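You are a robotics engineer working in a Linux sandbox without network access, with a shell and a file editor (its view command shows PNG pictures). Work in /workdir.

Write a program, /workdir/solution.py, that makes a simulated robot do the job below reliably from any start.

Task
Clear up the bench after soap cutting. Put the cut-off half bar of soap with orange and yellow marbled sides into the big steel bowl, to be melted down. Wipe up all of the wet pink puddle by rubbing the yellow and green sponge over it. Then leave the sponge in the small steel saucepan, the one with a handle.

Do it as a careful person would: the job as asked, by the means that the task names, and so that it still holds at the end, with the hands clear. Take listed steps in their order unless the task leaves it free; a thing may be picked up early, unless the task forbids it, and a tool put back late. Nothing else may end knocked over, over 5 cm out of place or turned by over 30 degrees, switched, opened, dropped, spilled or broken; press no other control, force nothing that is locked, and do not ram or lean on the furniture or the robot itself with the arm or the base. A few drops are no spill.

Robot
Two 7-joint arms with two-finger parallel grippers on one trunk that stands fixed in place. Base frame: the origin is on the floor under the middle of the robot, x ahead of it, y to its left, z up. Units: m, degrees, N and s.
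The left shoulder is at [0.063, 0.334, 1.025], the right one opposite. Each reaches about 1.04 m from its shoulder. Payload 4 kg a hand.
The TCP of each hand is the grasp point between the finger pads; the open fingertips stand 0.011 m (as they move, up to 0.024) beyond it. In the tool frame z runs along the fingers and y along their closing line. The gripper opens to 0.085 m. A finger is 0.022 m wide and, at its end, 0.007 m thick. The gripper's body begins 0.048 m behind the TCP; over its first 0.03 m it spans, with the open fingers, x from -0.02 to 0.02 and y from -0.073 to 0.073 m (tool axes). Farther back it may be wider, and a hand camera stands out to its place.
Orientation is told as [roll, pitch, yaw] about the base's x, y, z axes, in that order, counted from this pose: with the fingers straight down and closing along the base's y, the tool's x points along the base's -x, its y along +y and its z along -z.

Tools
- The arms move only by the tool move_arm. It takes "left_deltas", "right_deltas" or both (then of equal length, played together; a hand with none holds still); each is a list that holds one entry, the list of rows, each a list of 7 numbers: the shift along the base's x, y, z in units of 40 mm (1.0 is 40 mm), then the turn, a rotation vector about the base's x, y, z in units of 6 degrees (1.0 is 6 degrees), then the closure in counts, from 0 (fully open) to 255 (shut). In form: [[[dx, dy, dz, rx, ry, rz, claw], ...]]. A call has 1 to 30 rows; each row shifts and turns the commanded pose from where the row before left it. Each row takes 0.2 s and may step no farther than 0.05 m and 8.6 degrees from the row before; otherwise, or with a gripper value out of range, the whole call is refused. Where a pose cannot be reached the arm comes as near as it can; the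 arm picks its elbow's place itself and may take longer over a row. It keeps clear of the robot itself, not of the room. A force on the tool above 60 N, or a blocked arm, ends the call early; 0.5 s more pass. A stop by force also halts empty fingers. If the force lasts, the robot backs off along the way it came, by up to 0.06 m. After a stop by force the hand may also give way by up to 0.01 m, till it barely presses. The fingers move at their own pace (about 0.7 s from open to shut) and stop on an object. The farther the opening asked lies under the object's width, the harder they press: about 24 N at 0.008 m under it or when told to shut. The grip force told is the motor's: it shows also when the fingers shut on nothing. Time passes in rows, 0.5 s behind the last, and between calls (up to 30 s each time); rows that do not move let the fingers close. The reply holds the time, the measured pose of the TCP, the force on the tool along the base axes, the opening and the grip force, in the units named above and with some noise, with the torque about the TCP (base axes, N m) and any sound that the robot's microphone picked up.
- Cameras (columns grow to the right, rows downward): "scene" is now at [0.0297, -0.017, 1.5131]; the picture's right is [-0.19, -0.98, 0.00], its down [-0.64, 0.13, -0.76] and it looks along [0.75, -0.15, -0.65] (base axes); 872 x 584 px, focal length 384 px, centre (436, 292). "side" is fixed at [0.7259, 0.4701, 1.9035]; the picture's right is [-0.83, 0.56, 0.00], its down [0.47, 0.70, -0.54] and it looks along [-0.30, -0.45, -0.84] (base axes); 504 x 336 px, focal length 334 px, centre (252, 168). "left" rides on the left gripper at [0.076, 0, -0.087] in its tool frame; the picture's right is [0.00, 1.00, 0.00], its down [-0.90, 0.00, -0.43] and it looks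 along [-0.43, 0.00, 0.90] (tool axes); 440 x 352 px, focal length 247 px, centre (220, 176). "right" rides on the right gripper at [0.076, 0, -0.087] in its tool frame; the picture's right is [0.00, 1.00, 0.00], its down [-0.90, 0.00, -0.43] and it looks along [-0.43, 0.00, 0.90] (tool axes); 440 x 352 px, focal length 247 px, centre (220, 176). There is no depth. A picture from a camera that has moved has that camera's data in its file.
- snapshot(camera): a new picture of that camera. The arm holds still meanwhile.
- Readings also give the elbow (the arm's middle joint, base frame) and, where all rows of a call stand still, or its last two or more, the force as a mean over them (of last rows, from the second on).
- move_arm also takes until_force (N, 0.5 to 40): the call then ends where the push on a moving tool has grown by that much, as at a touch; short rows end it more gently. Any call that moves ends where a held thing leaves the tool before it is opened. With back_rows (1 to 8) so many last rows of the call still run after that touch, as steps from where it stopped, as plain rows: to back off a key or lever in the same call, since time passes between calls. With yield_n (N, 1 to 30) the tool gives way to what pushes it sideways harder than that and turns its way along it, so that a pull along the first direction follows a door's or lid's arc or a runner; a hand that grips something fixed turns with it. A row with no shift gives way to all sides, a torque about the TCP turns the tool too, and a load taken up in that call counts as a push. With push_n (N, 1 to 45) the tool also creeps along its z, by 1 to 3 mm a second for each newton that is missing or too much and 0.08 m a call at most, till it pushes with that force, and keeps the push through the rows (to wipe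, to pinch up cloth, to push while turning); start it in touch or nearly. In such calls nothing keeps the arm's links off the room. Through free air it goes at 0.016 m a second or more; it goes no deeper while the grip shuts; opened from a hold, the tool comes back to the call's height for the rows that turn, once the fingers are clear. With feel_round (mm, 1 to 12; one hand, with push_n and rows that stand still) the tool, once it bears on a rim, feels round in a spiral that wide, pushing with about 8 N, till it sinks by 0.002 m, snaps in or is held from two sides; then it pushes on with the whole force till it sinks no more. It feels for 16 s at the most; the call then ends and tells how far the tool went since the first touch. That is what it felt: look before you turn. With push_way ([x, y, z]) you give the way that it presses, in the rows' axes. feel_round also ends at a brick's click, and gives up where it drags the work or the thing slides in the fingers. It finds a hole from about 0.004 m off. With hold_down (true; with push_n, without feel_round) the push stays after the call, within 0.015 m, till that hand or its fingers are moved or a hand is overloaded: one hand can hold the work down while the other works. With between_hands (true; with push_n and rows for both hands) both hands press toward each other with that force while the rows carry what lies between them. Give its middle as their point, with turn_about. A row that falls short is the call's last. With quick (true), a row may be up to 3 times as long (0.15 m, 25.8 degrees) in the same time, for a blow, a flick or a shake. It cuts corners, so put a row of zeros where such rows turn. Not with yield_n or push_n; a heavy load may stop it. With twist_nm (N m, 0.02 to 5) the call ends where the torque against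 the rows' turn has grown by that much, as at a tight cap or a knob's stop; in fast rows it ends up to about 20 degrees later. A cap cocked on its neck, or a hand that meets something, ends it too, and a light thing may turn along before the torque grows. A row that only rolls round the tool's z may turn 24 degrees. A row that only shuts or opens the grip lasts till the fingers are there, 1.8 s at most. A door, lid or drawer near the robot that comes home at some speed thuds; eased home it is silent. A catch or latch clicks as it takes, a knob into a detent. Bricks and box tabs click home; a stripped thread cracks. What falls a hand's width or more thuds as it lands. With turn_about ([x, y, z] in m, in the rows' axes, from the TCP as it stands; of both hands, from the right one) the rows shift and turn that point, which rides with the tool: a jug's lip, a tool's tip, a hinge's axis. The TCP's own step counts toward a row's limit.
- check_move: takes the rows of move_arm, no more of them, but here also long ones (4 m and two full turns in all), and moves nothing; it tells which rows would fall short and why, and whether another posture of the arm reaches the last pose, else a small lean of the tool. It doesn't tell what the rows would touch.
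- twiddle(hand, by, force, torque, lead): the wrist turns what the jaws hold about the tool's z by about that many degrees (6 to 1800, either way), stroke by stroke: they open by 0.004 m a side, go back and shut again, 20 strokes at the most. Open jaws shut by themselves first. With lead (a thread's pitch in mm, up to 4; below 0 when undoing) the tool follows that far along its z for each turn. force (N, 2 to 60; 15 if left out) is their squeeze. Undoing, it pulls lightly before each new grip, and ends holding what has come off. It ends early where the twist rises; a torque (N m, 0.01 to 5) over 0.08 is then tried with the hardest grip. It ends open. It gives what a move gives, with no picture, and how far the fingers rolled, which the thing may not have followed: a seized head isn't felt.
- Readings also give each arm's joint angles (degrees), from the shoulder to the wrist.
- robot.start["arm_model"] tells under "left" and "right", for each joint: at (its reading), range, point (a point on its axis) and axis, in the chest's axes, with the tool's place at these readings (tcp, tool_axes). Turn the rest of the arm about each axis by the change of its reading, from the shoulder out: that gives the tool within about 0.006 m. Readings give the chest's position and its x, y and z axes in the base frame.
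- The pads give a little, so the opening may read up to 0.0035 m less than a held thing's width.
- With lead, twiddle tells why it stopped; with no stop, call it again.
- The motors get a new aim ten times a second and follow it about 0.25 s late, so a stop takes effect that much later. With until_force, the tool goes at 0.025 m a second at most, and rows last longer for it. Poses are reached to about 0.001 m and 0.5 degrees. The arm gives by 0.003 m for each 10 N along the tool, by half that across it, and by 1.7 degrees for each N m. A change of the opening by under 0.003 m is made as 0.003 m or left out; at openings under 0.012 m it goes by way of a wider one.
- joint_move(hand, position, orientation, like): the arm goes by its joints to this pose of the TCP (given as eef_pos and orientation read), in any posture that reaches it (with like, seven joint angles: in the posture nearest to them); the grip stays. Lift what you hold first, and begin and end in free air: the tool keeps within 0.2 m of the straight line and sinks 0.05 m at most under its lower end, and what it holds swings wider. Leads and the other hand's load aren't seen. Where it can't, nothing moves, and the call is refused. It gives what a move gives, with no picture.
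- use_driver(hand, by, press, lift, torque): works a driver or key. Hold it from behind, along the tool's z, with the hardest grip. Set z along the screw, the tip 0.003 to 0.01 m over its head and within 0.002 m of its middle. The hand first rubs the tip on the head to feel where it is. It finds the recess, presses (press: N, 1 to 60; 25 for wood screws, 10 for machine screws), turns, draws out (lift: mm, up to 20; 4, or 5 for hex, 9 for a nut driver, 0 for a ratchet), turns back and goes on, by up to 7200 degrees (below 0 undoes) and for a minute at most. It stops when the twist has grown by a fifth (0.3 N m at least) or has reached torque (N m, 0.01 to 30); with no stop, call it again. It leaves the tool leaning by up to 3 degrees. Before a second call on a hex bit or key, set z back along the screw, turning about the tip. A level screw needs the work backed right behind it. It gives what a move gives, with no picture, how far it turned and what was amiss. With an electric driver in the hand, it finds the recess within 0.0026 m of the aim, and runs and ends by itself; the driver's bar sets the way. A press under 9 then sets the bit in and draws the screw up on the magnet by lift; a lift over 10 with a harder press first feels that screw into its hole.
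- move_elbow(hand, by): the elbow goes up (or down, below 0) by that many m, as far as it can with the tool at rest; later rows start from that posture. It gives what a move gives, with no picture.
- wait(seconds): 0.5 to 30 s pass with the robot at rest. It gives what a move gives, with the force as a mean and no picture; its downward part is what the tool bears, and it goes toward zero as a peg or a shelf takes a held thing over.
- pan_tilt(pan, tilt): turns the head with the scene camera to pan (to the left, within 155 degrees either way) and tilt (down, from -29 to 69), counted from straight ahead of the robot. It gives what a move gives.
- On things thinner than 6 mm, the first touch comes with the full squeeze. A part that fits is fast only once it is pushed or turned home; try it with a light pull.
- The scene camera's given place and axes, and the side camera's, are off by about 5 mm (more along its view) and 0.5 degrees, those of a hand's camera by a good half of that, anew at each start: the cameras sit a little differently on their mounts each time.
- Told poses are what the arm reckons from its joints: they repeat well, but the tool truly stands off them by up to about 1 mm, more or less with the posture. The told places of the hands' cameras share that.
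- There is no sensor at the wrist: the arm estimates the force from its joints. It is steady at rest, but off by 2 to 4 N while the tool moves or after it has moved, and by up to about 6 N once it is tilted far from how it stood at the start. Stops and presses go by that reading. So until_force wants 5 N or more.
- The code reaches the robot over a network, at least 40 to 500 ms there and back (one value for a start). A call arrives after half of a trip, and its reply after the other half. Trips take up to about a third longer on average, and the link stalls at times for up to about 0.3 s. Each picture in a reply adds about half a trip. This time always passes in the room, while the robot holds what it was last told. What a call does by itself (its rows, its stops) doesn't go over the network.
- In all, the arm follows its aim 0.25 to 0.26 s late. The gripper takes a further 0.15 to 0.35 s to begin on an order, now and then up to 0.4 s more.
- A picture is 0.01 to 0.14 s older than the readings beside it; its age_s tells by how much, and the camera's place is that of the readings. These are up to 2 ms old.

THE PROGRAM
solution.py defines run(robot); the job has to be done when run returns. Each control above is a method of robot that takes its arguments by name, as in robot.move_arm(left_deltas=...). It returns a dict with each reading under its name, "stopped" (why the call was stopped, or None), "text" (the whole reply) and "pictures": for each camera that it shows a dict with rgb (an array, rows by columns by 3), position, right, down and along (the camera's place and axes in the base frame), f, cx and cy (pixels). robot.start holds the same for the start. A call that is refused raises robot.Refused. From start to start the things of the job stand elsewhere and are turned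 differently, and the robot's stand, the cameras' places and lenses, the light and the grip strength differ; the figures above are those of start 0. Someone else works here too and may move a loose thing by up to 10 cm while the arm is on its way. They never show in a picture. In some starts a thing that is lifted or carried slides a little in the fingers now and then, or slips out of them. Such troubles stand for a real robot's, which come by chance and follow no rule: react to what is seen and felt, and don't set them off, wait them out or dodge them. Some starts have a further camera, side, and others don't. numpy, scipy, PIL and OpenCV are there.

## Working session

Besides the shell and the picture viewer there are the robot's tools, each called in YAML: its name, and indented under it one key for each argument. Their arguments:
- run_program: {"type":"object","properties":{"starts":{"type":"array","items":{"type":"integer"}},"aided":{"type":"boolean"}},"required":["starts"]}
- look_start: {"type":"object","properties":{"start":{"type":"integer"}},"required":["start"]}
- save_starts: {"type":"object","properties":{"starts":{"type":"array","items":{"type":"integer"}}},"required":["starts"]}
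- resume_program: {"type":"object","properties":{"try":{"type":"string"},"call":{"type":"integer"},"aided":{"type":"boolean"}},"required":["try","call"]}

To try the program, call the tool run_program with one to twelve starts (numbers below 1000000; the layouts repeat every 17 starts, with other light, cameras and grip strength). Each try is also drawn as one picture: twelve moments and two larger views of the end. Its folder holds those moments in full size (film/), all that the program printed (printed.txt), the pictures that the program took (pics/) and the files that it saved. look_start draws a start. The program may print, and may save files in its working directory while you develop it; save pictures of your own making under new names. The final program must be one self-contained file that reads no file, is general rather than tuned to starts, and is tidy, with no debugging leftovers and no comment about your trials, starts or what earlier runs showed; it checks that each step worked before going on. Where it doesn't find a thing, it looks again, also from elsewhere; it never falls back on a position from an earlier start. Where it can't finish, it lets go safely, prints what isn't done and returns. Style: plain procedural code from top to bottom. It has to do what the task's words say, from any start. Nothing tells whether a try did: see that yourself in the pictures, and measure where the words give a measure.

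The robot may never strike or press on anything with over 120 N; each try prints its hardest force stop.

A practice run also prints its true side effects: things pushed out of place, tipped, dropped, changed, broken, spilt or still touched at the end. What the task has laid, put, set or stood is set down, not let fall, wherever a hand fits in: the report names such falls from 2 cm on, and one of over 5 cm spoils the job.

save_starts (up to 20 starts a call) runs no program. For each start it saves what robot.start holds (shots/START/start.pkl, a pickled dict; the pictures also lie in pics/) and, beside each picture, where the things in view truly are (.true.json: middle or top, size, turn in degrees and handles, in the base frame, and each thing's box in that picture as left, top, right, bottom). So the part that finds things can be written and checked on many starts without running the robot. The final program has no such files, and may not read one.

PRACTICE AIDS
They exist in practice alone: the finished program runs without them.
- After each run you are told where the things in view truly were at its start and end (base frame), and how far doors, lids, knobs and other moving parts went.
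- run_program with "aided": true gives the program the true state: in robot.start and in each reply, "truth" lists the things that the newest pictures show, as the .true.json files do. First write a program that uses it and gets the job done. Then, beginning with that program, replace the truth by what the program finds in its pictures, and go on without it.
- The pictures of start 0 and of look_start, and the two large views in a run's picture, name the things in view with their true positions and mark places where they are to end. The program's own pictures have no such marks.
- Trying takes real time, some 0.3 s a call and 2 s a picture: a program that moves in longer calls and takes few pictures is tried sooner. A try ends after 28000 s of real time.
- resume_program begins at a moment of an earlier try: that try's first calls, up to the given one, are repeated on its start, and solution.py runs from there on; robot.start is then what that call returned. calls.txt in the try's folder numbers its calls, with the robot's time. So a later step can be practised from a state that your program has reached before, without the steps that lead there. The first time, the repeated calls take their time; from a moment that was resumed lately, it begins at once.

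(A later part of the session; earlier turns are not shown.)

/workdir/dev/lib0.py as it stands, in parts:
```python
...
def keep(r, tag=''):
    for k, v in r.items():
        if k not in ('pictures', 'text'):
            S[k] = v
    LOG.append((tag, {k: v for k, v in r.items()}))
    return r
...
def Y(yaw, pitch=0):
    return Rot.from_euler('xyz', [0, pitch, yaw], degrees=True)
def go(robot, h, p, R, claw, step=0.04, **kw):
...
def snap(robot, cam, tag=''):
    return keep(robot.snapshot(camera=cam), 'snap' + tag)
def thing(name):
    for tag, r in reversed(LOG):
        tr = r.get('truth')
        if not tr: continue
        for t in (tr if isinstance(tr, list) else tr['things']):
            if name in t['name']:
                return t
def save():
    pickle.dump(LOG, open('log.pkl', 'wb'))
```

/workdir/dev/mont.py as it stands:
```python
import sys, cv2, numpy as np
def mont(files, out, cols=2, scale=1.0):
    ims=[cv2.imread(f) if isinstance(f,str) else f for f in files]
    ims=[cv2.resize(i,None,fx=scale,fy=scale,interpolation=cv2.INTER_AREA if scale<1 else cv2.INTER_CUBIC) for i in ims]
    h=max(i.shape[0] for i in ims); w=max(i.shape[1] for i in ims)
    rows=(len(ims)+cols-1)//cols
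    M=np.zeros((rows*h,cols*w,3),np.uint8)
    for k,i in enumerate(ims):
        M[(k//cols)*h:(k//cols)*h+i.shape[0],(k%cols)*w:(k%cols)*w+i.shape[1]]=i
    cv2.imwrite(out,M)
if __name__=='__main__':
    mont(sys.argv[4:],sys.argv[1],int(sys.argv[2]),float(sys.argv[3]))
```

View /workdir/dev/m1.png

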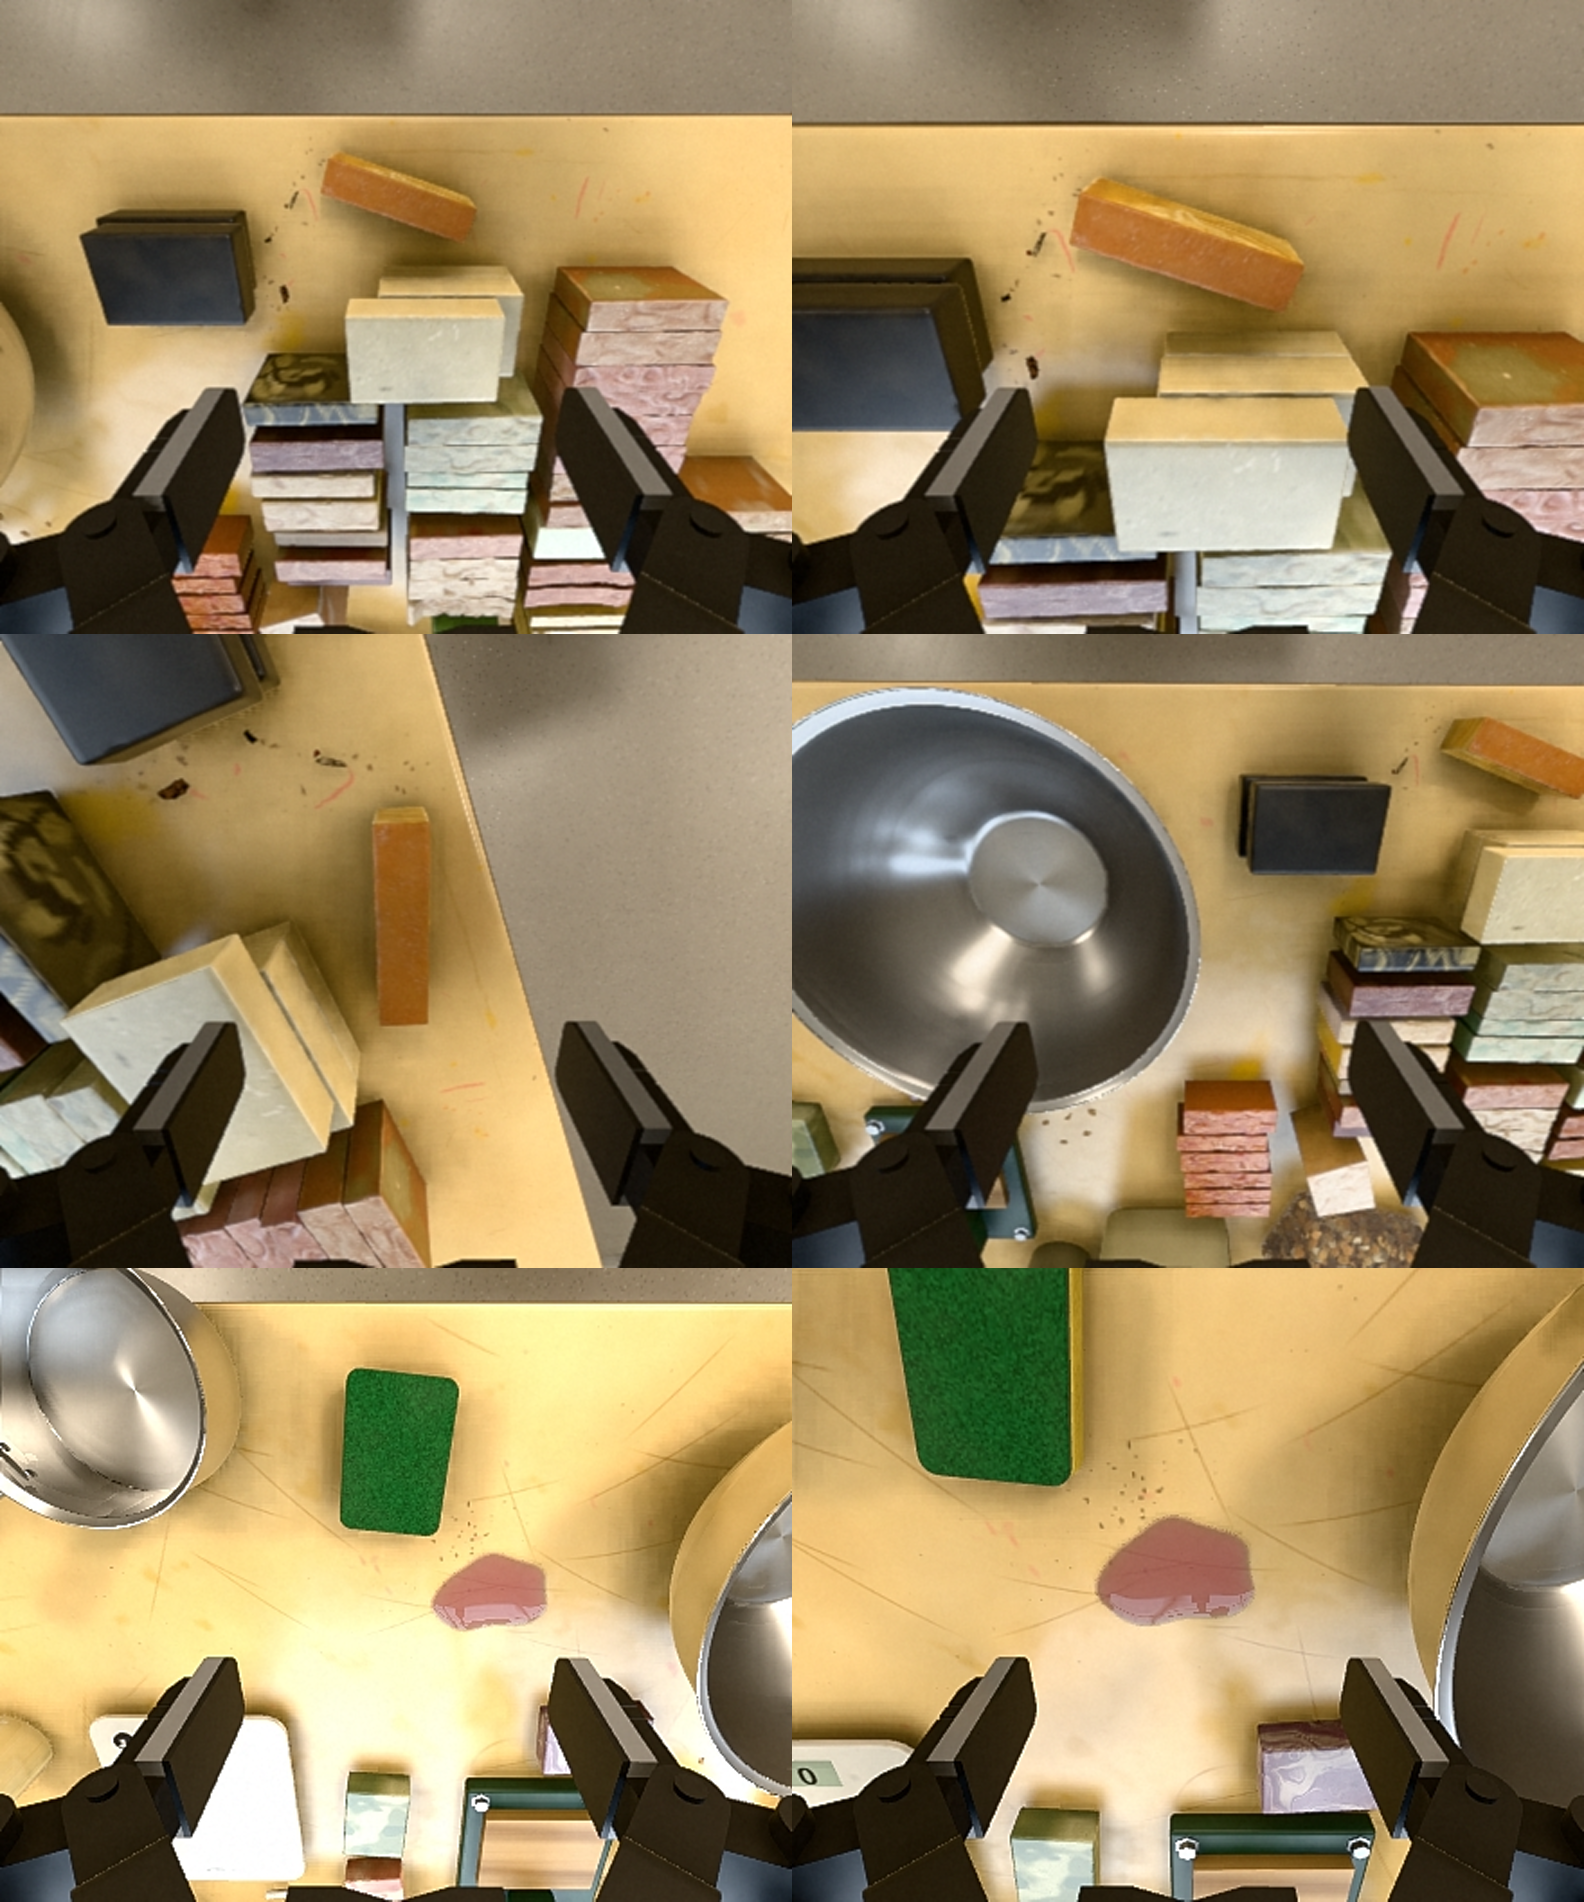

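View /workdir/dev/m2.png

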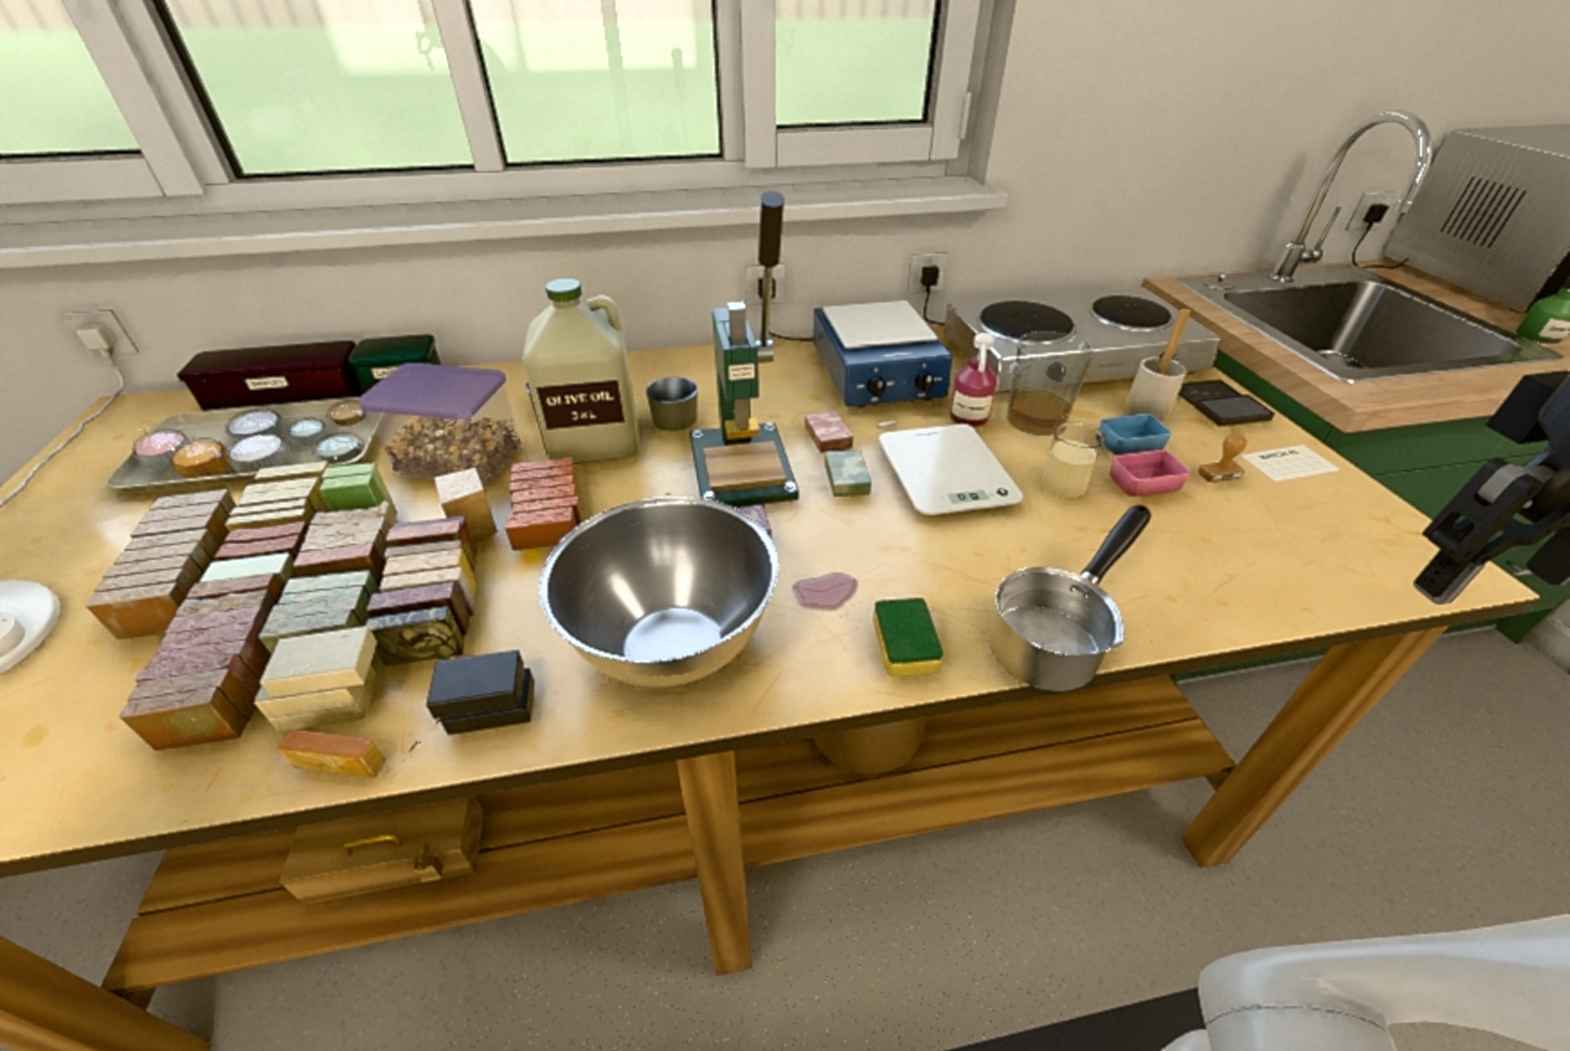

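```bash
cd /workdir; python3 - <<'E'
import pickle,numpy as np,cv2,json
for s in range(17):
    d=pickle.load(open(f'shots/{s}/start.pkl','rb'))
    p=d['pictures']['scene']
    lab=cv2.cvtColor(p['rgb'],cv2.COLOR_RGB2LAB).astype(float)
    print(s,d['left_joint angles'],d['right_joint angles'])
L=pickle.load(open('runs/002_start0/log.pkl','rb'))
def at(p,u,v,z):
    r=p['along']+p['right']*(u-p['cx'])/p['f']+p['down']*(v-p['cy'])/p['f']
    return np.round(p['position']+r*(z-p['position'][2])/r[2],4)
P=[r['pictures'] for t,r in L if t.startswith('snap')]
p=P[6]['right']
for u,v in [(170,178),(255,165),(212,138),(198,198)]: print('puddle',at(p,u,v,0.86))
for u,v in [(260,254),(320,252)]: print('lav',at(p,u,v,0.86))
print('pan',at(P[5]['right'],114,60,0.93))
E
cat dev/lib0.py > solution.py; cat >> solution.py <<'E'

def jm(robot, h, p, yaw):
    s = 1 if h == 'left' else -1
    az = -s * np.degrees(np.arctan2(p[1] - s * 0.33, p[0] - 0.06))
    like = [az, 20, 0, 70, 0, 90, 180 - az - s * yaw]
    r = keep(robot.joint_move(hand=h, position=[float(a) for a in p], orientation=[0, 0, float((yaw + 180) % 360 - 180)], like=[float(a) for a in like]), 'jm')
    print('jm', h, np.round(like), r[h + '_eef_pos'], r[h + '_orientation'], r[h + '_joint angles'], r['t'], r['stopped'])
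def grip(robot, h, c):
    r = keep(robot.move_arm(**{h + '_deltas': [[[0, 0, 0, 0, 0, 0, c]]]}), 'grip')
    print('grip', c, r[h + '_width'], r[h + '_finger_force'], r['t'], r[h + '_contact_force'])
def run(robot):
    keep(robot.start)
    sp = np.array(thing('sponge')['centre'])
    jm(robot, 'left', [0.42, 0.45, 1.15], 60)
    for c in (32, 64, 96, 128, 160, 192, 224, 0):
        grip(robot, 'left', c)
    yaw = -6 - 180
    jm(robot, 'right', [sp[0], sp[1], 1.1], yaw)
    snap(robot, 'right')
    go(robot, 'right', [sp[0], sp[1], 0.893], Y(yaw), 0, step=0.03)
    snap(robot, 'right')
    for c in (70, 85, 100, 115):
        grip(robot, 'right', c)
    snap(robot, 'right'); snap(robot, 'scene')
    print(thing('sponge'))
    go(robot, 'right', [sp[0], sp[1], 0.93], Y(yaw), 115, step=0.02)
    go(robot, 'right', [0.615, -0.24, 0.93], Y(-270), 115, step=0.02)
    snap(robot, 'right'); snap(robot, 'scene')
    print(thing('sponge'))
    go(robot, 'right', [0.565, -0.2, 0.91], Y(-270), 115, step=0.02)
    r = go(robot, 'right', [0.565, -0.2, 0.885], Y(-270), 115, step=0.005, until_force=5)
    print(r['text'])
    snap(robot, 'scene')
    print(thing('sponge'))
    r = keep(robot.move_arm(right_deltas=[[[0, 0, 0, 0, 0, 0, 115]] * 3 + [[0.25, 0, 0, 0, 0, 0, 115]] * 8], push_n=6))
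    print(r['text'])
    snap(robot, 'right'); snap(robot, 'scene')
    print(thing('sponge'))
    go(robot, 'right', [0.645, -0.2, 0.93], Y(-270), 115, step=0.02)
    go(robot, 'right', [0.615, -0.35, 1.05], Y(-270), 115, step=0.03)
    snap(robot, 'right'); snap(robot, 'scene')
    print(thing('sponge'))
    save()
E
```

```text
0 [36.0, 12.3, -4.3, 68.8, 0.9, 99.1, 140.0] [111.2, -16.1, 78.5, 83.3, 16.0, 99.7, 149.6]
1 [21.9, 2.3, -9.5, 80.4, 0.4, 97.4, 148.6] [29.4, 2.8, -2.3, 79.8, 0.2, 97.4, 148.4]
2 [27.3, 5.5, -7.1, 76.9, 0.7, 97.6, 145.7] [32.6, 5.5, -1.3, 76.9, 0.1, 97.6, 146.3]
3 [34.9, 8.7, -1.8, 73.0, 0.2, 98.2, 143.3] [-53.2, 13.6, -83.3, 79.2, 13.7, 98.9, 152.2]
4 [35.3, 9.3, -2.0, 72.4, 0.3, 98.3, 142.8] [29.3, 3.1, -2.7, 79.5, 0.2, 97.4, 148.1]
5 [35.7, 13.4, -6.2, 67.2, 1.5, 99.4, 138.6] [130.9, -18.7, 90.8, 78.5, 19.0, 100.6, 143.5]
6 [33.0, 11.2, -6.3, 64.4, 1.3, 104.4, 141.3] [42.9, -1.6, 15.3, 75.2, 0.4, 106.4, 152.6]
7 [37.8, 12.9, -1.7, 63.3, 0.3, 103.9, 140.5] [107.8, -19.2, 70.2, 76.7, 19.1, 109.1, 147.8]
8 [32.9, 11.2, -6.3, 64.7, 1.2, 104.2, 141.3] [-29.4, 12.4, -60.0, 74.9, 10.9, 98.7, 151.6]
9 [28.5, 5.0, -5.4, 77.5, 0.5, 97.6, 146.3] [28.6, 4.3, -4.4, 78.2, 0.3, 97.5, 147.0]
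10 [33.2, 12.5, -8.3, 68.6, 1.9, 99.0, 139.0] [135.8, -22.9, 88.3, 77.2, 23.4, 102.5, 137.7]
11 [-1.4, 6.8, -21.1, 75.9, 2.5, 97.7, 160.8] [33.1, 7.1, -2.5, 75.0, 0.3, 98.0, 144.4]
12 [28.9, 2.0, -0.2, 68.8, 0.0, 109.1, 150.9] [30.5, 3.9, -1.1, 71.3, 0.1, 104.7, 148.3]
13 [34.7, 8.8, -2.2, 73.1, 0.3, 98.2, 143.2] [28.2, 3.1, -3.8, 79.4, 0.2, 97.4, 148.0]
14 [30.1, 5.4, -4.0, 77.0, 0.4, 97.6, 146.0] [17.5, 1.8, -13.5, 80.9, 0.5, 97.3, 149.1]
15 [34.5, 6.9, -0.6, 75.2, 0.1, 97.9, 144.9] [-29.7, 12.8, -61.0, 74.7, 11.4, 98.8, 151.0]
16 [31.5, 3.5, -0.7, 79.2, 0.0, 97.4, 148.1] [16.3, 1.9, -14.6, 80.9, 0.5, 97.3, 149.1]
puddle [ 0.6489 -0.2418  0.86  ]
puddle [ 0.6348 -0.1562  0.86  ]
puddle [ 0.607  -0.1984  0.86  ]
puddle [ 0.6726 -0.2143  0.86  ]
lav [ 0.7509 -0.1433  0.86  ]
lav [ 0.7482 -0.0718  0.86  ]
pan [ 0.4892 -0.3624  0.93  ]
```

run_program:
  starts: [0]
  aided: true

```text
start 0: the program ran to its end; ended at 56 s after 33 calls; force stops 0; side effects: sponge is still touched; picture: runs/003_start0/film.png
truly, at the start (base frame, m): marbled soap half bar middle [0.496, 0.359, 0.879], turned -90.0 degrees; steel mixing bowl middle [0.593, 0.007, 0.922], turned 178.0 degrees; sponge middle [0.534, -0.271, 0.876]; milk pan middle [0.536, -0.498, 0.909], turned -56.0 degrees; tar soap bar middle [0.54, 0.217, 0.9], turned -90.0 degrees; tar soap bar middle [0.536, 0.211, 0.873], turned -90.0 degrees; plain soap bar middle [0.579, 0.373, 0.929], turned -90.0 degrees; charcoal soap bar middle [0.63, 0.299, 0.893], turned -90.0 degrees
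truly, at the end (base frame, m): marbled soap half bar middle [0.496, 0.359, 0.879], turned -90.0 degrees; steel mixing bowl middle [0.593, 0.007, 0.922], turned 178.0 degrees; sponge middle [0.616, -0.349, 1.028]; milk pan middle [0.536, -0.498, 0.909], turned -56.0 degrees; plain soap bar middle [0.579, 0.373, 0.929], turned -90.0 degrees; clay soap bar middle [0.558, 0.514, 0.893], turned -90.0 degrees; plain soap bar middle [0.577, 0.39, 0.9], turned -90.0 degrees; clay soap bar middle [0.58, 0.514, 0.893], turned -90.0 degrees; kitchen scale middle [0.86, -0.45, 0.869], turned -90.0 degrees; fresh juniper soap bar middle [0.875, -0.29, 0.872], turned -5.0 degrees; rose soap bar middle [0.602, 0.515, 0.893], turned -90.0 degrees; plain soap bar middle [0.577, 0.391, 0.873], turned -90.0 degrees; rose soap bar middle [0.622, 0.514, 0.892], turned -90.0 degrees; sage soap bar middle [0.645, 0.41, 0.893], turned -90.0 degrees; fresh lavender soap bar middle [0.775, -0.1, 0.872], turned -86.0 degrees; rose soap bar middle [0.645, 0.514, 0.892], turned -90.0 degrees
truly, parts that move: press ram slides from 0 (shut) to 38 (open) mm: -0 at the start, -0 to -0 on the way, -0 at the end
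0.7, -0.3]
left_moment: [0.16, -0.01, -0.03]
left_width: 0.0848
left_finger_force: 0.0
left_joint angles: [-22.0, 9.0, -4.3, 77.6, 0.8, 93.3, 137.9]
left_elbow: [0.118, 0.3591, 1.44]
right_eef_pos: [0.5661, -0.2003, 0.8957]
right_orientation: [0.0, 0.1, 90.3]
right_contact_force: [0.5, 1.2, 2.5]
right_moment: [-0.07, 0.1, -0.01]
right_width: 0.0492
right_finger_force: 5.7
right_joint angles: [27.0, 37.3, 21.4, 84.2, -14.5, 61.2, -92.3]
right_elbow: [0.2919, -0.2181, 1.3579]
right joints allow a turn about the tool's z of: [110.0, -320.0]
chest position: [-0.0001, 0.0, 1.0248]
chest axes: [[1.0, 0.0, 0.0001], [0.0, 1.0, 0.0], [-0.0001, 0.0, 1.0]]
head pan, tilt: [-11.2, 40.4]
stopped in row 6 (right hand): the force on the tool changed by as much as was asked; the commanded pose now lies on the row's line, as far along as the tool got
{'name': 'sponge', 'centre': [0.567, -0.199, 0.876], 'corners': [[0.597, -0.243, 0.863], [0.597, -0.155, 0.863], [0.536, -0.154, 0.863], [0.536, -0.243, 0.864]], 'top_z': 0.892}
t: 49.8
left_eef_pos: [0.4197, 0.4504, 1.1501]
left_orientation: [0.0, -0.3, 59.9]
left_contact_force: [-0.6, -0.8, -0.2]
left_moment: [0.19, 0.0, -0.03]
left_width: 0.0848
left_finger_force: 0.1
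left_joint angles: [-22.0, 9.0, -4.3, 77.6, 0.8, 93.3, 137.9]
left_elbow: [0.118, 0.3591, 1.44]
right_eef_pos: [0.6445, -0.1995, 0.892]
right_orientation: [0.0, 0.1, 90.3]
right_contact_force: [-2.1, 0.9, 4.8]
right_moment: [-0.12, 0.19, 0.08]
right_width: 0.0492
right_finger_force: 6.6
right_joint angles: [22.3, 47.3, 20.8, 64.9, -16.0, 70.4, -92.0]
right_elbow: [0.3499, -0.218, 1.308]
right joints allow a turn about the tool's z of: [100.0, -300.0]
chest position: [-0.0003, 0.0, 1.0248]
chest axes: [[1.0, 0.0, 0.0002], [0.0, 1.0, 0.0], [-0.0002, 0.0, 1.0]]
head pan, tilt: [-11.2, 40.4]
{'name': 'sponge', 'centre': [0.644, -0.198, 0.876], 'corners': [[0.674, -0.242, 0.888], [0.674, -0.154, 0.889], [0.613, -0.153, 0.864], [0.613, -0.243, 0.864]], 'top_z': 0.892}
go right [ 0.645 -0.2    0.93 ] -> [0.646, -0.201, 0.9263] [0.0, -0.3, 89.8] F [-0.4, 0.5, -1.6] w 0.0488 4.7 t 52.2 [] [21.8, 45.6, 21.2, 61.6, -15.8, 75.2, -92.7]
go right [ 0.615 -0.35   1.05 ] -> [0.6151, -0.3502, 1.051] [-0.1, 0.2, 89.9] F [0.8, 1.5, -0.9] w 0.0485 4.6 t 54.4 [] [8.8, 35.5, 23.0, 57.4, -12.9, 89.2, -79.6]
{'name': 'sponge', 'centre': [0.616, -0.349, 1.028], 'corners': [[0.647, -0.393, 1.015], [0.647, -0.305, 1.015], [0.585, -0.305, 1.015], [0.584, -0.392, 1.015]], 'top_z': 1.046}
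```

```bash
cd /workdir; grep -E "^(jm|grip|go|\{)" runs/003_start0/printed.txt | cut -c1-230 | head -30; ls runs/003_start0/pics/*.png; cat > dev/v.py <<'E'
import sys,glob,cv2,numpy as np
sys.path.insert(0,'/workdir/dev')
from mont import mont
# usage: v.py run cols scale idx...
run=glob.glob(f'/workdir/runs/{sys.argv[1]}*')[0]
fs=sorted(glob.glob(run+'/pics/*.png'))
sel=sys.argv[4:]
ims=[]
for f in fs:
    n=f.split('/')[-1][:-4]
    if (not sel and not n.startswith('000')) or any(s in n and not (n.startswith('000') and s!='000') for s in sel):
        im=cv2.imread(f)
        if 'scene' in n: im=im[160:512,260:700].copy()
        cv2.putText(im,n,(3,14),0,0.5,(255,0,0),2)
        ims.append(im)
mont(ims,'/workdir/dev/m1.png',int(sys.argv[2]),float(sys.argv[3]))
E
python3 dev/v.py 003 4 1
```

```text
jm left [-18.  20.   0.  70.   0.  90. 138.] [0.4197, 0.4508, 1.15] [0.0, -0.2, 59.9] [-22.1, 9.0, -4.3, 77.6, 0.8, 93.3, 138.0] 3.6 None
grip 32 0.0742 0.1 5.0 [-0.3, 0.4, -0.3]
grip 64 0.0644 0.1 6.5 [-0.3, 0.4, -0.3]
grip 96 0.0531 0.1 7.9 [-0.4, 0.4, -0.3]
grip 128 0.0422 0.0 9.4 [-0.4, 0.5, -0.3]
grip 160 0.0323 0.1 10.9 [-0.2, 0.4, -0.3]
grip 192 0.0211 0.1 12.4 [-0.4, 0.4, -0.3]
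grip 224 0.0099 0.1 14.1 [-0.3, 0.4, -0.4]
grip 0 0.0848 0.1 16.1 [-0.3, 0.4, -0.3]
jm right [  7.  20.   0.  70.   0.  90. -13.] [0.5335, -0.271, 1.0999] [0.1, 0.0, 174.0] [8.0, 22.8, 1.6, 67.8, -0.6, 89.4, -12.4] 25.3 None
go right [ 0.534 -0.271  0.893] -> [0.5347, -0.2709, 0.8926] [0.1, -0.1, 174.1] F [-0.2, 1.5, -0.1] w 0.0851 0.0 t 28.1 [] [7.7, 31.8, 1.2, 93.3, -0.7, 55.1, -12.3]
grip 70 0.0607 2.2 30.2 [0.0, 2.2, 0.3]
grip 85 0.0581 3.7 32.5 [0.0, 2.1, 1.8]
grip 100 0.0531 5.1 34.0 [-0.2, 1.7, 2.9]
grip 115 0.0492 6.1 35.9 [0.1, 1.9, 3.4]
{'name': 'sponge', 'centre': [0.534, -0.271, 0.876], 'corners': [[0.581, -0.245, 0.863], [0.493, -0.236, 0.863], [0.487, -0.297, 0.863], [0.575, -0.306, 0.863]], 'top_z': 0.892}
go right [ 0.534 -0.271  0.93 ] -> [0.5331, -0.2714, 0.9284] [0.0, -0.4, 174.1] F [0.4, 1.4, -1.4] w 0.0488 4.5 t 38.3 [] [7.6, 29.1, 1.2, 90.3, -0.7, 61.0, -12.2]
go right [ 0.615 -0.24   0.93 ] -> [0.6143, -0.2389, 0.9291] [0.1, 0.1, 89.7] F [0.6, 0.6, 0.0] w 0.0488 4.6 t 41.4 [] [20.8, 40.4, 21.9, 71.7, -14.7, 70.8, -89.0]
{'name': 'sponge', 'centre': [0.615, -0.238, 0.907], 'corners': [[0.646, -0.282, 0.894], [0.647, -0.194, 0.894], [0.585, -0.194, 0.894], [0.584, -0.281, 0.894]], 'top_z': 0.924}
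go right [ 0.565 -0.2    0.91 ] -> [0.5657, -0.2004, 0.9107] [-0.1, 0.2, 89.9] F [-0.3, 0.8, -0.4] w 0.0488 4.0 t 44.1 [] [27.3, 36.3, 21.8, 83.1, -14.1, 63.3, -93.1]
go right [ 0.565 -0.2    0.885] -> [0.5661, -0.2003, 0.8957] [0.0, 0.1, 90.3] F [0.5, 1.2, 2.5] w 0.0492 5.7 t 46.2 [] [27.0, 37.3, 21.4, 84.2, -14.5, 61.2, -92.3]
{'name': 'sponge', 'centre': [0.567, -0.199, 0.876], 'corners': [[0.597, -0.243, 0.863], [0.597, -0.155, 0.863], [0.536, -0.154, 0.863], [0.536, -0.243, 0.864]], 'top_z': 0.892}
{'name': 'sponge', 'centre': [0.644, -0.198, 0.876], 'corners': [[0.674, -0.242, 0.888], [0.674, -0.154, 0.889], [0.613, -0.153, 0.864], [0.613, -0.243, 0.864]], 'top_z': 0.892}
go right [ 0.645 -0.2    0.93 ] -> [0.646, -0.201, 0.9263] [0.0, -0.3, 89.8] F [-0.4, 0.5, -1.6] w 0.0488 4.7 t 52.2 [] [21.8, 45.6, 21.2, 61.6, -15.8, 75.2, -92.7]
go right [ 0.615 -0.35   1.05 ] -> [0.6151, -0.3502, 1.051] [-0.1, 0.2, 89.9] F [0.8, 1.5, -0.9] w 0.0485 4.6 t 54.4 [] [8.8, 35.5, 23.0, 57.4, -12.9, 89.2, -79.6]
{'name': 'sponge', 'centre': [0.616, -0.349, 1.028], 'corners': [[0.647, -0.393, 1.015], [0.647, -0.305, 1.015], [0.585, -0.305, 1.015], [0.584, -0.392, 1.015]], 'top_z': 1.046}
runs/003_start0/pics/000_left.png
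runs/003_start0/pics/000_right.png
runs/003_start0/pics/000_scene.png
runs/003_start0/pics/000_side.png
runs/003_start0/pics/015_right.png
runs/003_start0/pics/017_right.png
runs/003_start0/pics/023_right.png
runs/003_start0/pics/024_scene.png
runs/003_start0/pics/027_right.png
runs/003_start0/pics/028_scene.png
runs/003_start0/pics/031_scene.png
runs/003_start0/pics/033_right.png
runs/003_start0/pics/034_scene.png
runs/003_start0/pics/037_right.png
runs/003_start0/pics/038_scene.png
```

View /workdir/dev/m1.png

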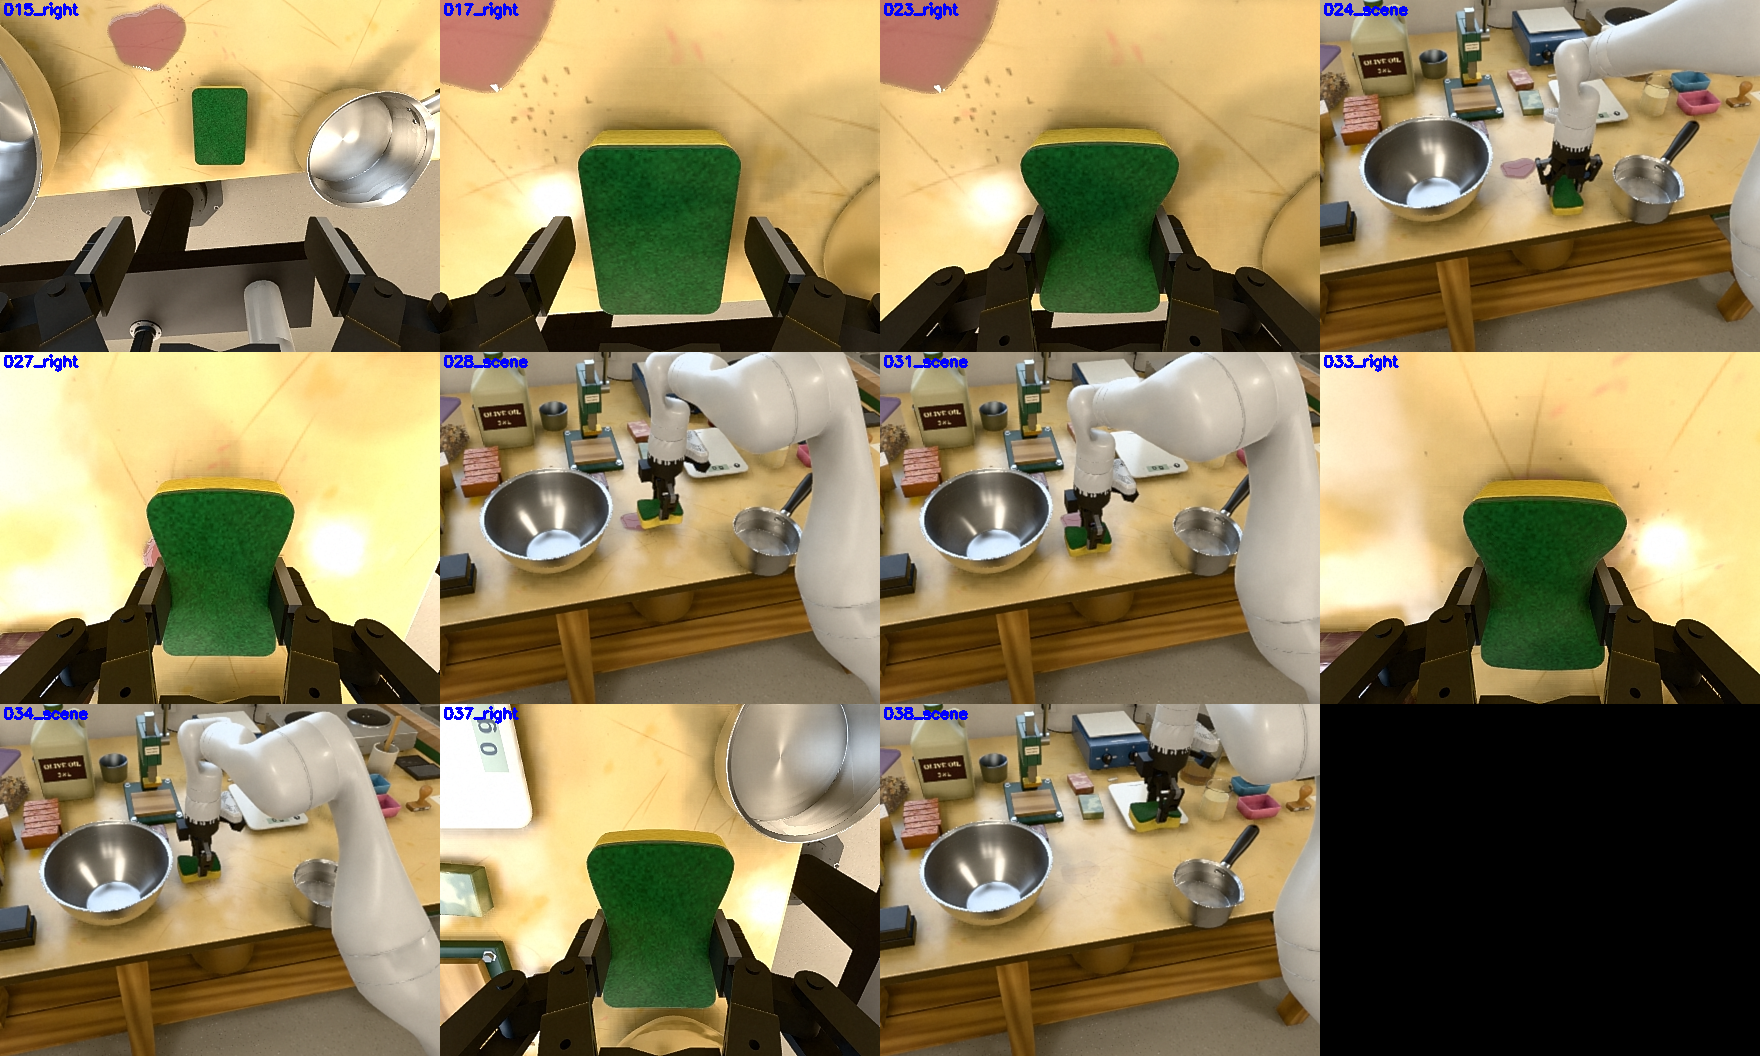

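```bash
cd /workdir; cat dev/lib0.py > dev/lib1.py; sed -n '/^def jm/,/^def run/p' solution.py | head -n -1 >> dev/lib1.py; cat dev/lib1.py > solution.py; cat >> solution.py <<'E'
def run(robot):
    keep(robot.start)
    # right hand horizontal-looking at left hand
    jm(robot, 'left', [0.45, 0.22, 1.10], 0)
    # camera along = -0.43 x + 0.9 z (tool); want along = +y, picture down = -z => tool x ~ up
    ztool = np.array([0, 0.903, 0.43]); xtool = np.array([0, -0.43, 0.903]); ytool = np.cross(ztool, xtool)
    M = np.c_[xtool, ytool, ztool] @ np.diag([-1, 1, -1])
    e = Rot.from_matrix(M).as_euler('xyz', degrees=True)
    r = keep(robot.joint_move(hand='right', position=[0.45, -0.08, 1.17], orientation=[float(a) for a in e]))
    print(r['right_eef_pos'], r['right_orientation'], e)
    snap(robot, 'right')
    go(robot, 'left', [0.45, 0.22, 1.10], Y(90), 0)
    snap(robot, 'right')
    grip(robot, 'left', 150)
    snap(robot, 'right')
    go(robot, 'left', [0.45, 0.22, 1.10], Y(180), 150)
    snap(robot, 'right')
    save()
E
python3 - <<'E'
import cv2,numpy as np
a=cv2.imread('runs/003_start0/pics/038_scene.png')[280:390,400:560]
b=cv2.imread('runs/003_start0/pics/031_scene.png')[260:370,400:560]
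cv2.imwrite('dev/m2.png',cv2.resize(np.hstack([a,b]),None,fx=4,fy=4,interpolation=cv2.INTER_CUBIC))
E
```

```text
(no output)
```

run_program:
  starts: [0]
  aided: true

```text
start 0: the program crashed; ended at 3 s after 2 calls; force stops 0; side effects: sponge was laid on the spill, not wiped over it; picture: runs/004_start0/film.png
truly, at the start (base frame, m): marbled soap half bar middle [0.496, 0.359, 0.879], turned -90.0 degrees; steel mixing bowl middle [0.593, 0.007, 0.922], turned 178.0 degrees; sponge middle [0.534, -0.271, 0.876]; milk pan middle [0.536, -0.498, 0.909], turned -56.0 degrees; tar soap bar middle [0.54, 0.217, 0.9], turned -90.0 degrees; tar soap bar middle [0.536, 0.211, 0.873], turned -90.0 degrees; plain soap bar middle [0.579, 0.373, 0.929], turned -90.0 degrees; charcoal soap bar middle [0.63, 0.299, 0.893], turned -90.0 degrees
truly, at the end (base frame, m): marbled soap half bar middle [0.496, 0.359, 0.879], turned -90.0 degrees; steel mixing bowl middle [0.593, 0.007, 0.922], turned 178.0 degrees; sponge middle [0.534, -0.271, 0.876]; milk pan middle [0.536, -0.498, 0.909], turned -56.0 degrees; tar soap bar middle [0.54, 0.217, 0.9], turned -90.0 degrees; tar soap bar middle [0.536, 0.211, 0.873], turned -90.0 degrees; plain soap bar middle [0.579, 0.373, 0.929], turned -90.0 degrees; charcoal soap bar middle [0.63, 0.299, 0.893], turned -90.0 degrees; plain soap bar middle [0.577, 0.39, 0.9], turned -90.0 degrees; plum soap bar middle [0.665, 0.301, 0.894], turned -90.0 degrees; plain soap bar middle [0.577, 0.391, 0.873], turned -90.0 degrees; butter soap bar middle [0.694, 0.295, 0.894], turned -90.0 degrees; sage soap bar middle [0.645, 0.41, 0.893], turned -90.0 degrees; butter soap bar middle [0.725, 0.299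, 0.894], turned -90.0 degrees; sage soap bar middle [0.669, 0.409, 0.893], turned -90.0 degrees; seaweed soap slice middle [0.692, 0.409, 0.892], turned -90.0 degrees
jm left [ 16.  20.   0.  70.   0.  90. 164.] [0.4506, 0.2206, 1.0995] [0.0, 0.2, 0.0] [13.7, 12.9, -2.3, 81.8, 0.4, 85.5, 164.1] 2.1 None
Traceback (most recent call last):
  File "solution.py", line 62, in run
    r = keep(robot.joint_move(hand='right', position=[0.45, -0.08, 1.17], orientation=[float(a) for a in e]))
             ~~~~~~~~~~~~~~~~^^^^^^^^^^^^^^^^^^^^^^^^^^^^^^^^^^^^^^^^^^^^^^^^^^^^^^^^^^^^^^^^^^^^^^^^^^^^^^^
Refused: it found no way there; nothing moved
```

View /workdir/dev/m2.png

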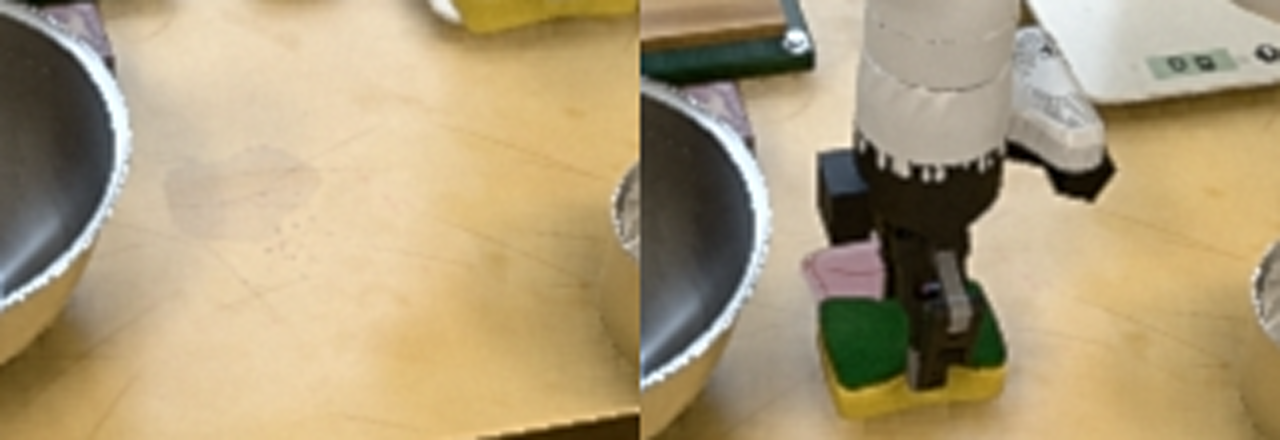

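```bash
cd /workdir; cat dev/lib1.py > solution.py; cat >> solution.py <<'E'
def run(robot):
    keep(robot.start)
    jm(robot, 'left', [0.45, 0.22, 1.05], 0)
    jm(robot, 'right', [0.45, -0.12, 1.12], 90 - 360)
    R = Rot.from_euler('x', 55, degrees=True) * Y(90)
    go(robot, 'right', [0.45, -0.05, 1.12], R, 0)
    snap(robot, 'right')
    go(robot, 'left', [0.45, 0.22, 1.05], Y(90), 0)
    snap(robot, 'right')
    grip(robot, 'left', 150)
    snap(robot, 'right')
    go(robot, 'left', [0.45, 0.22, 1.05], Y(179), 150)
    snap(robot, 'right')
    save()
E
```

```text
(no output)
```

run_program:
  starts: [0]

```text
start 0: the program ran to its end; ended at 30 s after 10 calls; force stops 0; side effects: sponge was laid on the spill, not wiped over it; picture: runs/005_start0/film.png
truly, at the start (base frame, m): marbled soap half bar middle [0.496, 0.359, 0.879], turned -90.0 degrees; steel mixing bowl middle [0.593, 0.007, 0.922], turned 178.0 degrees; sponge middle [0.534, -0.271, 0.876]; milk pan middle [0.536, -0.498, 0.909], turned -56.0 degrees; tar soap bar middle [0.54, 0.217, 0.9], turned -90.0 degrees; tar soap bar middle [0.536, 0.211, 0.873], turned -90.0 degrees; plain soap bar middle [0.579, 0.373, 0.929], turned -90.0 degrees; charcoal soap bar middle [0.63, 0.299, 0.893], turned -90.0 degrees
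truly, at the end (base frame, m): marbled soap half bar middle [0.496, 0.359, 0.879], turned -90.0 degrees; steel mixing bowl middle [0.593, 0.007, 0.922], turned 178.0 degrees; sponge middle [0.534, -0.271, 0.876]; milk pan middle [0.536, -0.498, 0.909], turned -56.0 degrees; tar soap bar middle [0.54, 0.217, 0.9], turned -90.0 degrees; tar soap bar middle [0.536, 0.211, 0.873], turned -90.0 degrees; plain soap bar middle [0.579, 0.373, 0.929], turned -90.0 degrees; charcoal soap bar middle [0.63, 0.299, 0.893], turned -90.0 degrees; plain soap bar middle [0.577, 0.39, 0.9], turned -90.0 degrees; plain soap bar middle [0.577, 0.391, 0.873], turned -90.0 degrees; plum soap bar middle [0.665, 0.301, 0.894], turned -90.0 degrees; butter soap bar middle [0.694, 0.295, 0.894], turned -90.0 degrees; sage soap bar middle [0.645, 0.41, 0.893], turned -90.0 degrees; butter soap bar middle [0.725, 0.299, 0.894], turned -90.0 degrees; sage soap bar middle [0.669, 0.409, 0.893], turned -90.0 degrees; seaweed soap slice middle [0.692, 0.409, 0.892], turned -90.0 degrees
jm left [ 16.  20.   0.  70.   0.  90. 164.] [0.4496, 0.2206, 1.05] [-0.1, 0.1, -0.1] [2.7, 14.6, -16.7, 89.5, 4.2, 76.6, 160.3] 2.4 None
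jm right [  28.   20.    0.   70.    0.   90. -118.] [0.4499, -0.1204, 1.1206] [-0.1, 0.0, 90.1] [28.9, 17.7, 1.1, 71.5, -0.2, 90.7, -117.8] 16.9 None
go right [ 0.45 -0.05  1.12] -> [0.4502, -0.0492, 1.1198] [0.2, -55.0, 89.7] F [-0.1, 1.3, 1.5] w 0.0851 0.0 t 19.1 [] [2.1, 14.7, -2.2, 100.7, -58.4, 72.2, -71.2]
go left [0.45 0.22 1.05] -> [0.45, 0.2205, 1.0499] [0.1, 0.0, 90.5] F [-0.8, 0.2, 0.2] w 0.0851 0.1 t 22.9 [] [12.5, 13.9, -3.8, 89.8, 0.9, 76.4, 73.0]
grip 150 0.0353 0.1 25.4 [-0.7, 0.1, 0.2]
go left [0.45 0.22 1.05] -> [0.45, 0.2199, 1.05] [-0.2, -0.1, 179.2] F [-0.2, 0.2, 0.2] w 0.0353 0.1 t 29.2 [] [22.1, 13.7, 8.2, 90.0, -1.8, 76.6, -12.9]
```

```bash
cd /workdir; python3 - <<'E'
import pickle,numpy as np,cv2,sys,glob
sys.path.insert(0,'dev')
from mont import mont
from scipy.spatial.transform import Rotation as Rot
L=pickle.load(open(glob.glob('runs/005*')[0]+'/log.pkl','rb'))
ims=[];last={}
for t,r in L:
    if 'left_eef_pos' in r: last=r
    if t.startswith('snap'):
        p=r['pictures']['right']; c=np.array(last['left_eef_pos'])
        # rectify on the plane y = c_y ; 1 px = 0.5 mm
        xs=np.arange(-0.13,0.13,0.0006); zs=np.arange(0.26,-0.04,-0.0006)
        X,Z=np.meshgrid(xs,zs)
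        P=np.stack([c[0]+X,c[1]+0*X,c[2]+Z],-1)-p['position']
        u=p['cx']+p['f']*(P@p['right'])/(P@p['along']); v=p['cy']+p['f']*(P@p['down'])/(P@p['along'])
        im=cv2.remap(p['rgb'][...,::-1].copy(),u.astype('f4'),v.astype('f4'),cv2.INTER_CUBIC)
        im=(255*(im/255.)**0.6).astype('u1')
        for x in np.arange(-0.12,0.121,0.02):
            k=int((x+0.13)/0.0006); im[::3,k]=(0,0,255); cv2.putText(im,'%d'%round(x*100),(k-8,12),0,0.35,(255,0,0))
        for z in np.arange(-0.02,0.25,0.02):
            k=int((0.26-z)/0.0006); im[k,::3]=(0,0,255); cv2.putText(im,'%d'%round(z*100),(0,k),0,0.35,(255,0,0))
        ims.append(im); print(last['left_orientation'],last['left_width'],p['position'])
mont(ims,'dev/m1.png',4,1)
E
```

```text
[0.0, 0.0, -0.2] 0.0851 [ 0.4493 -0.1644  1.1064]
[0.1, 0.0, 90.5] 0.0851 [ 0.4493 -0.1643  1.1064]
[0.0, 0.0, 90.3] 0.0353 [ 0.4493 -0.1643  1.1064]
[-0.2, -0.1, 179.2] 0.0353 [ 0.4493 -0.1643  1.1064]
```

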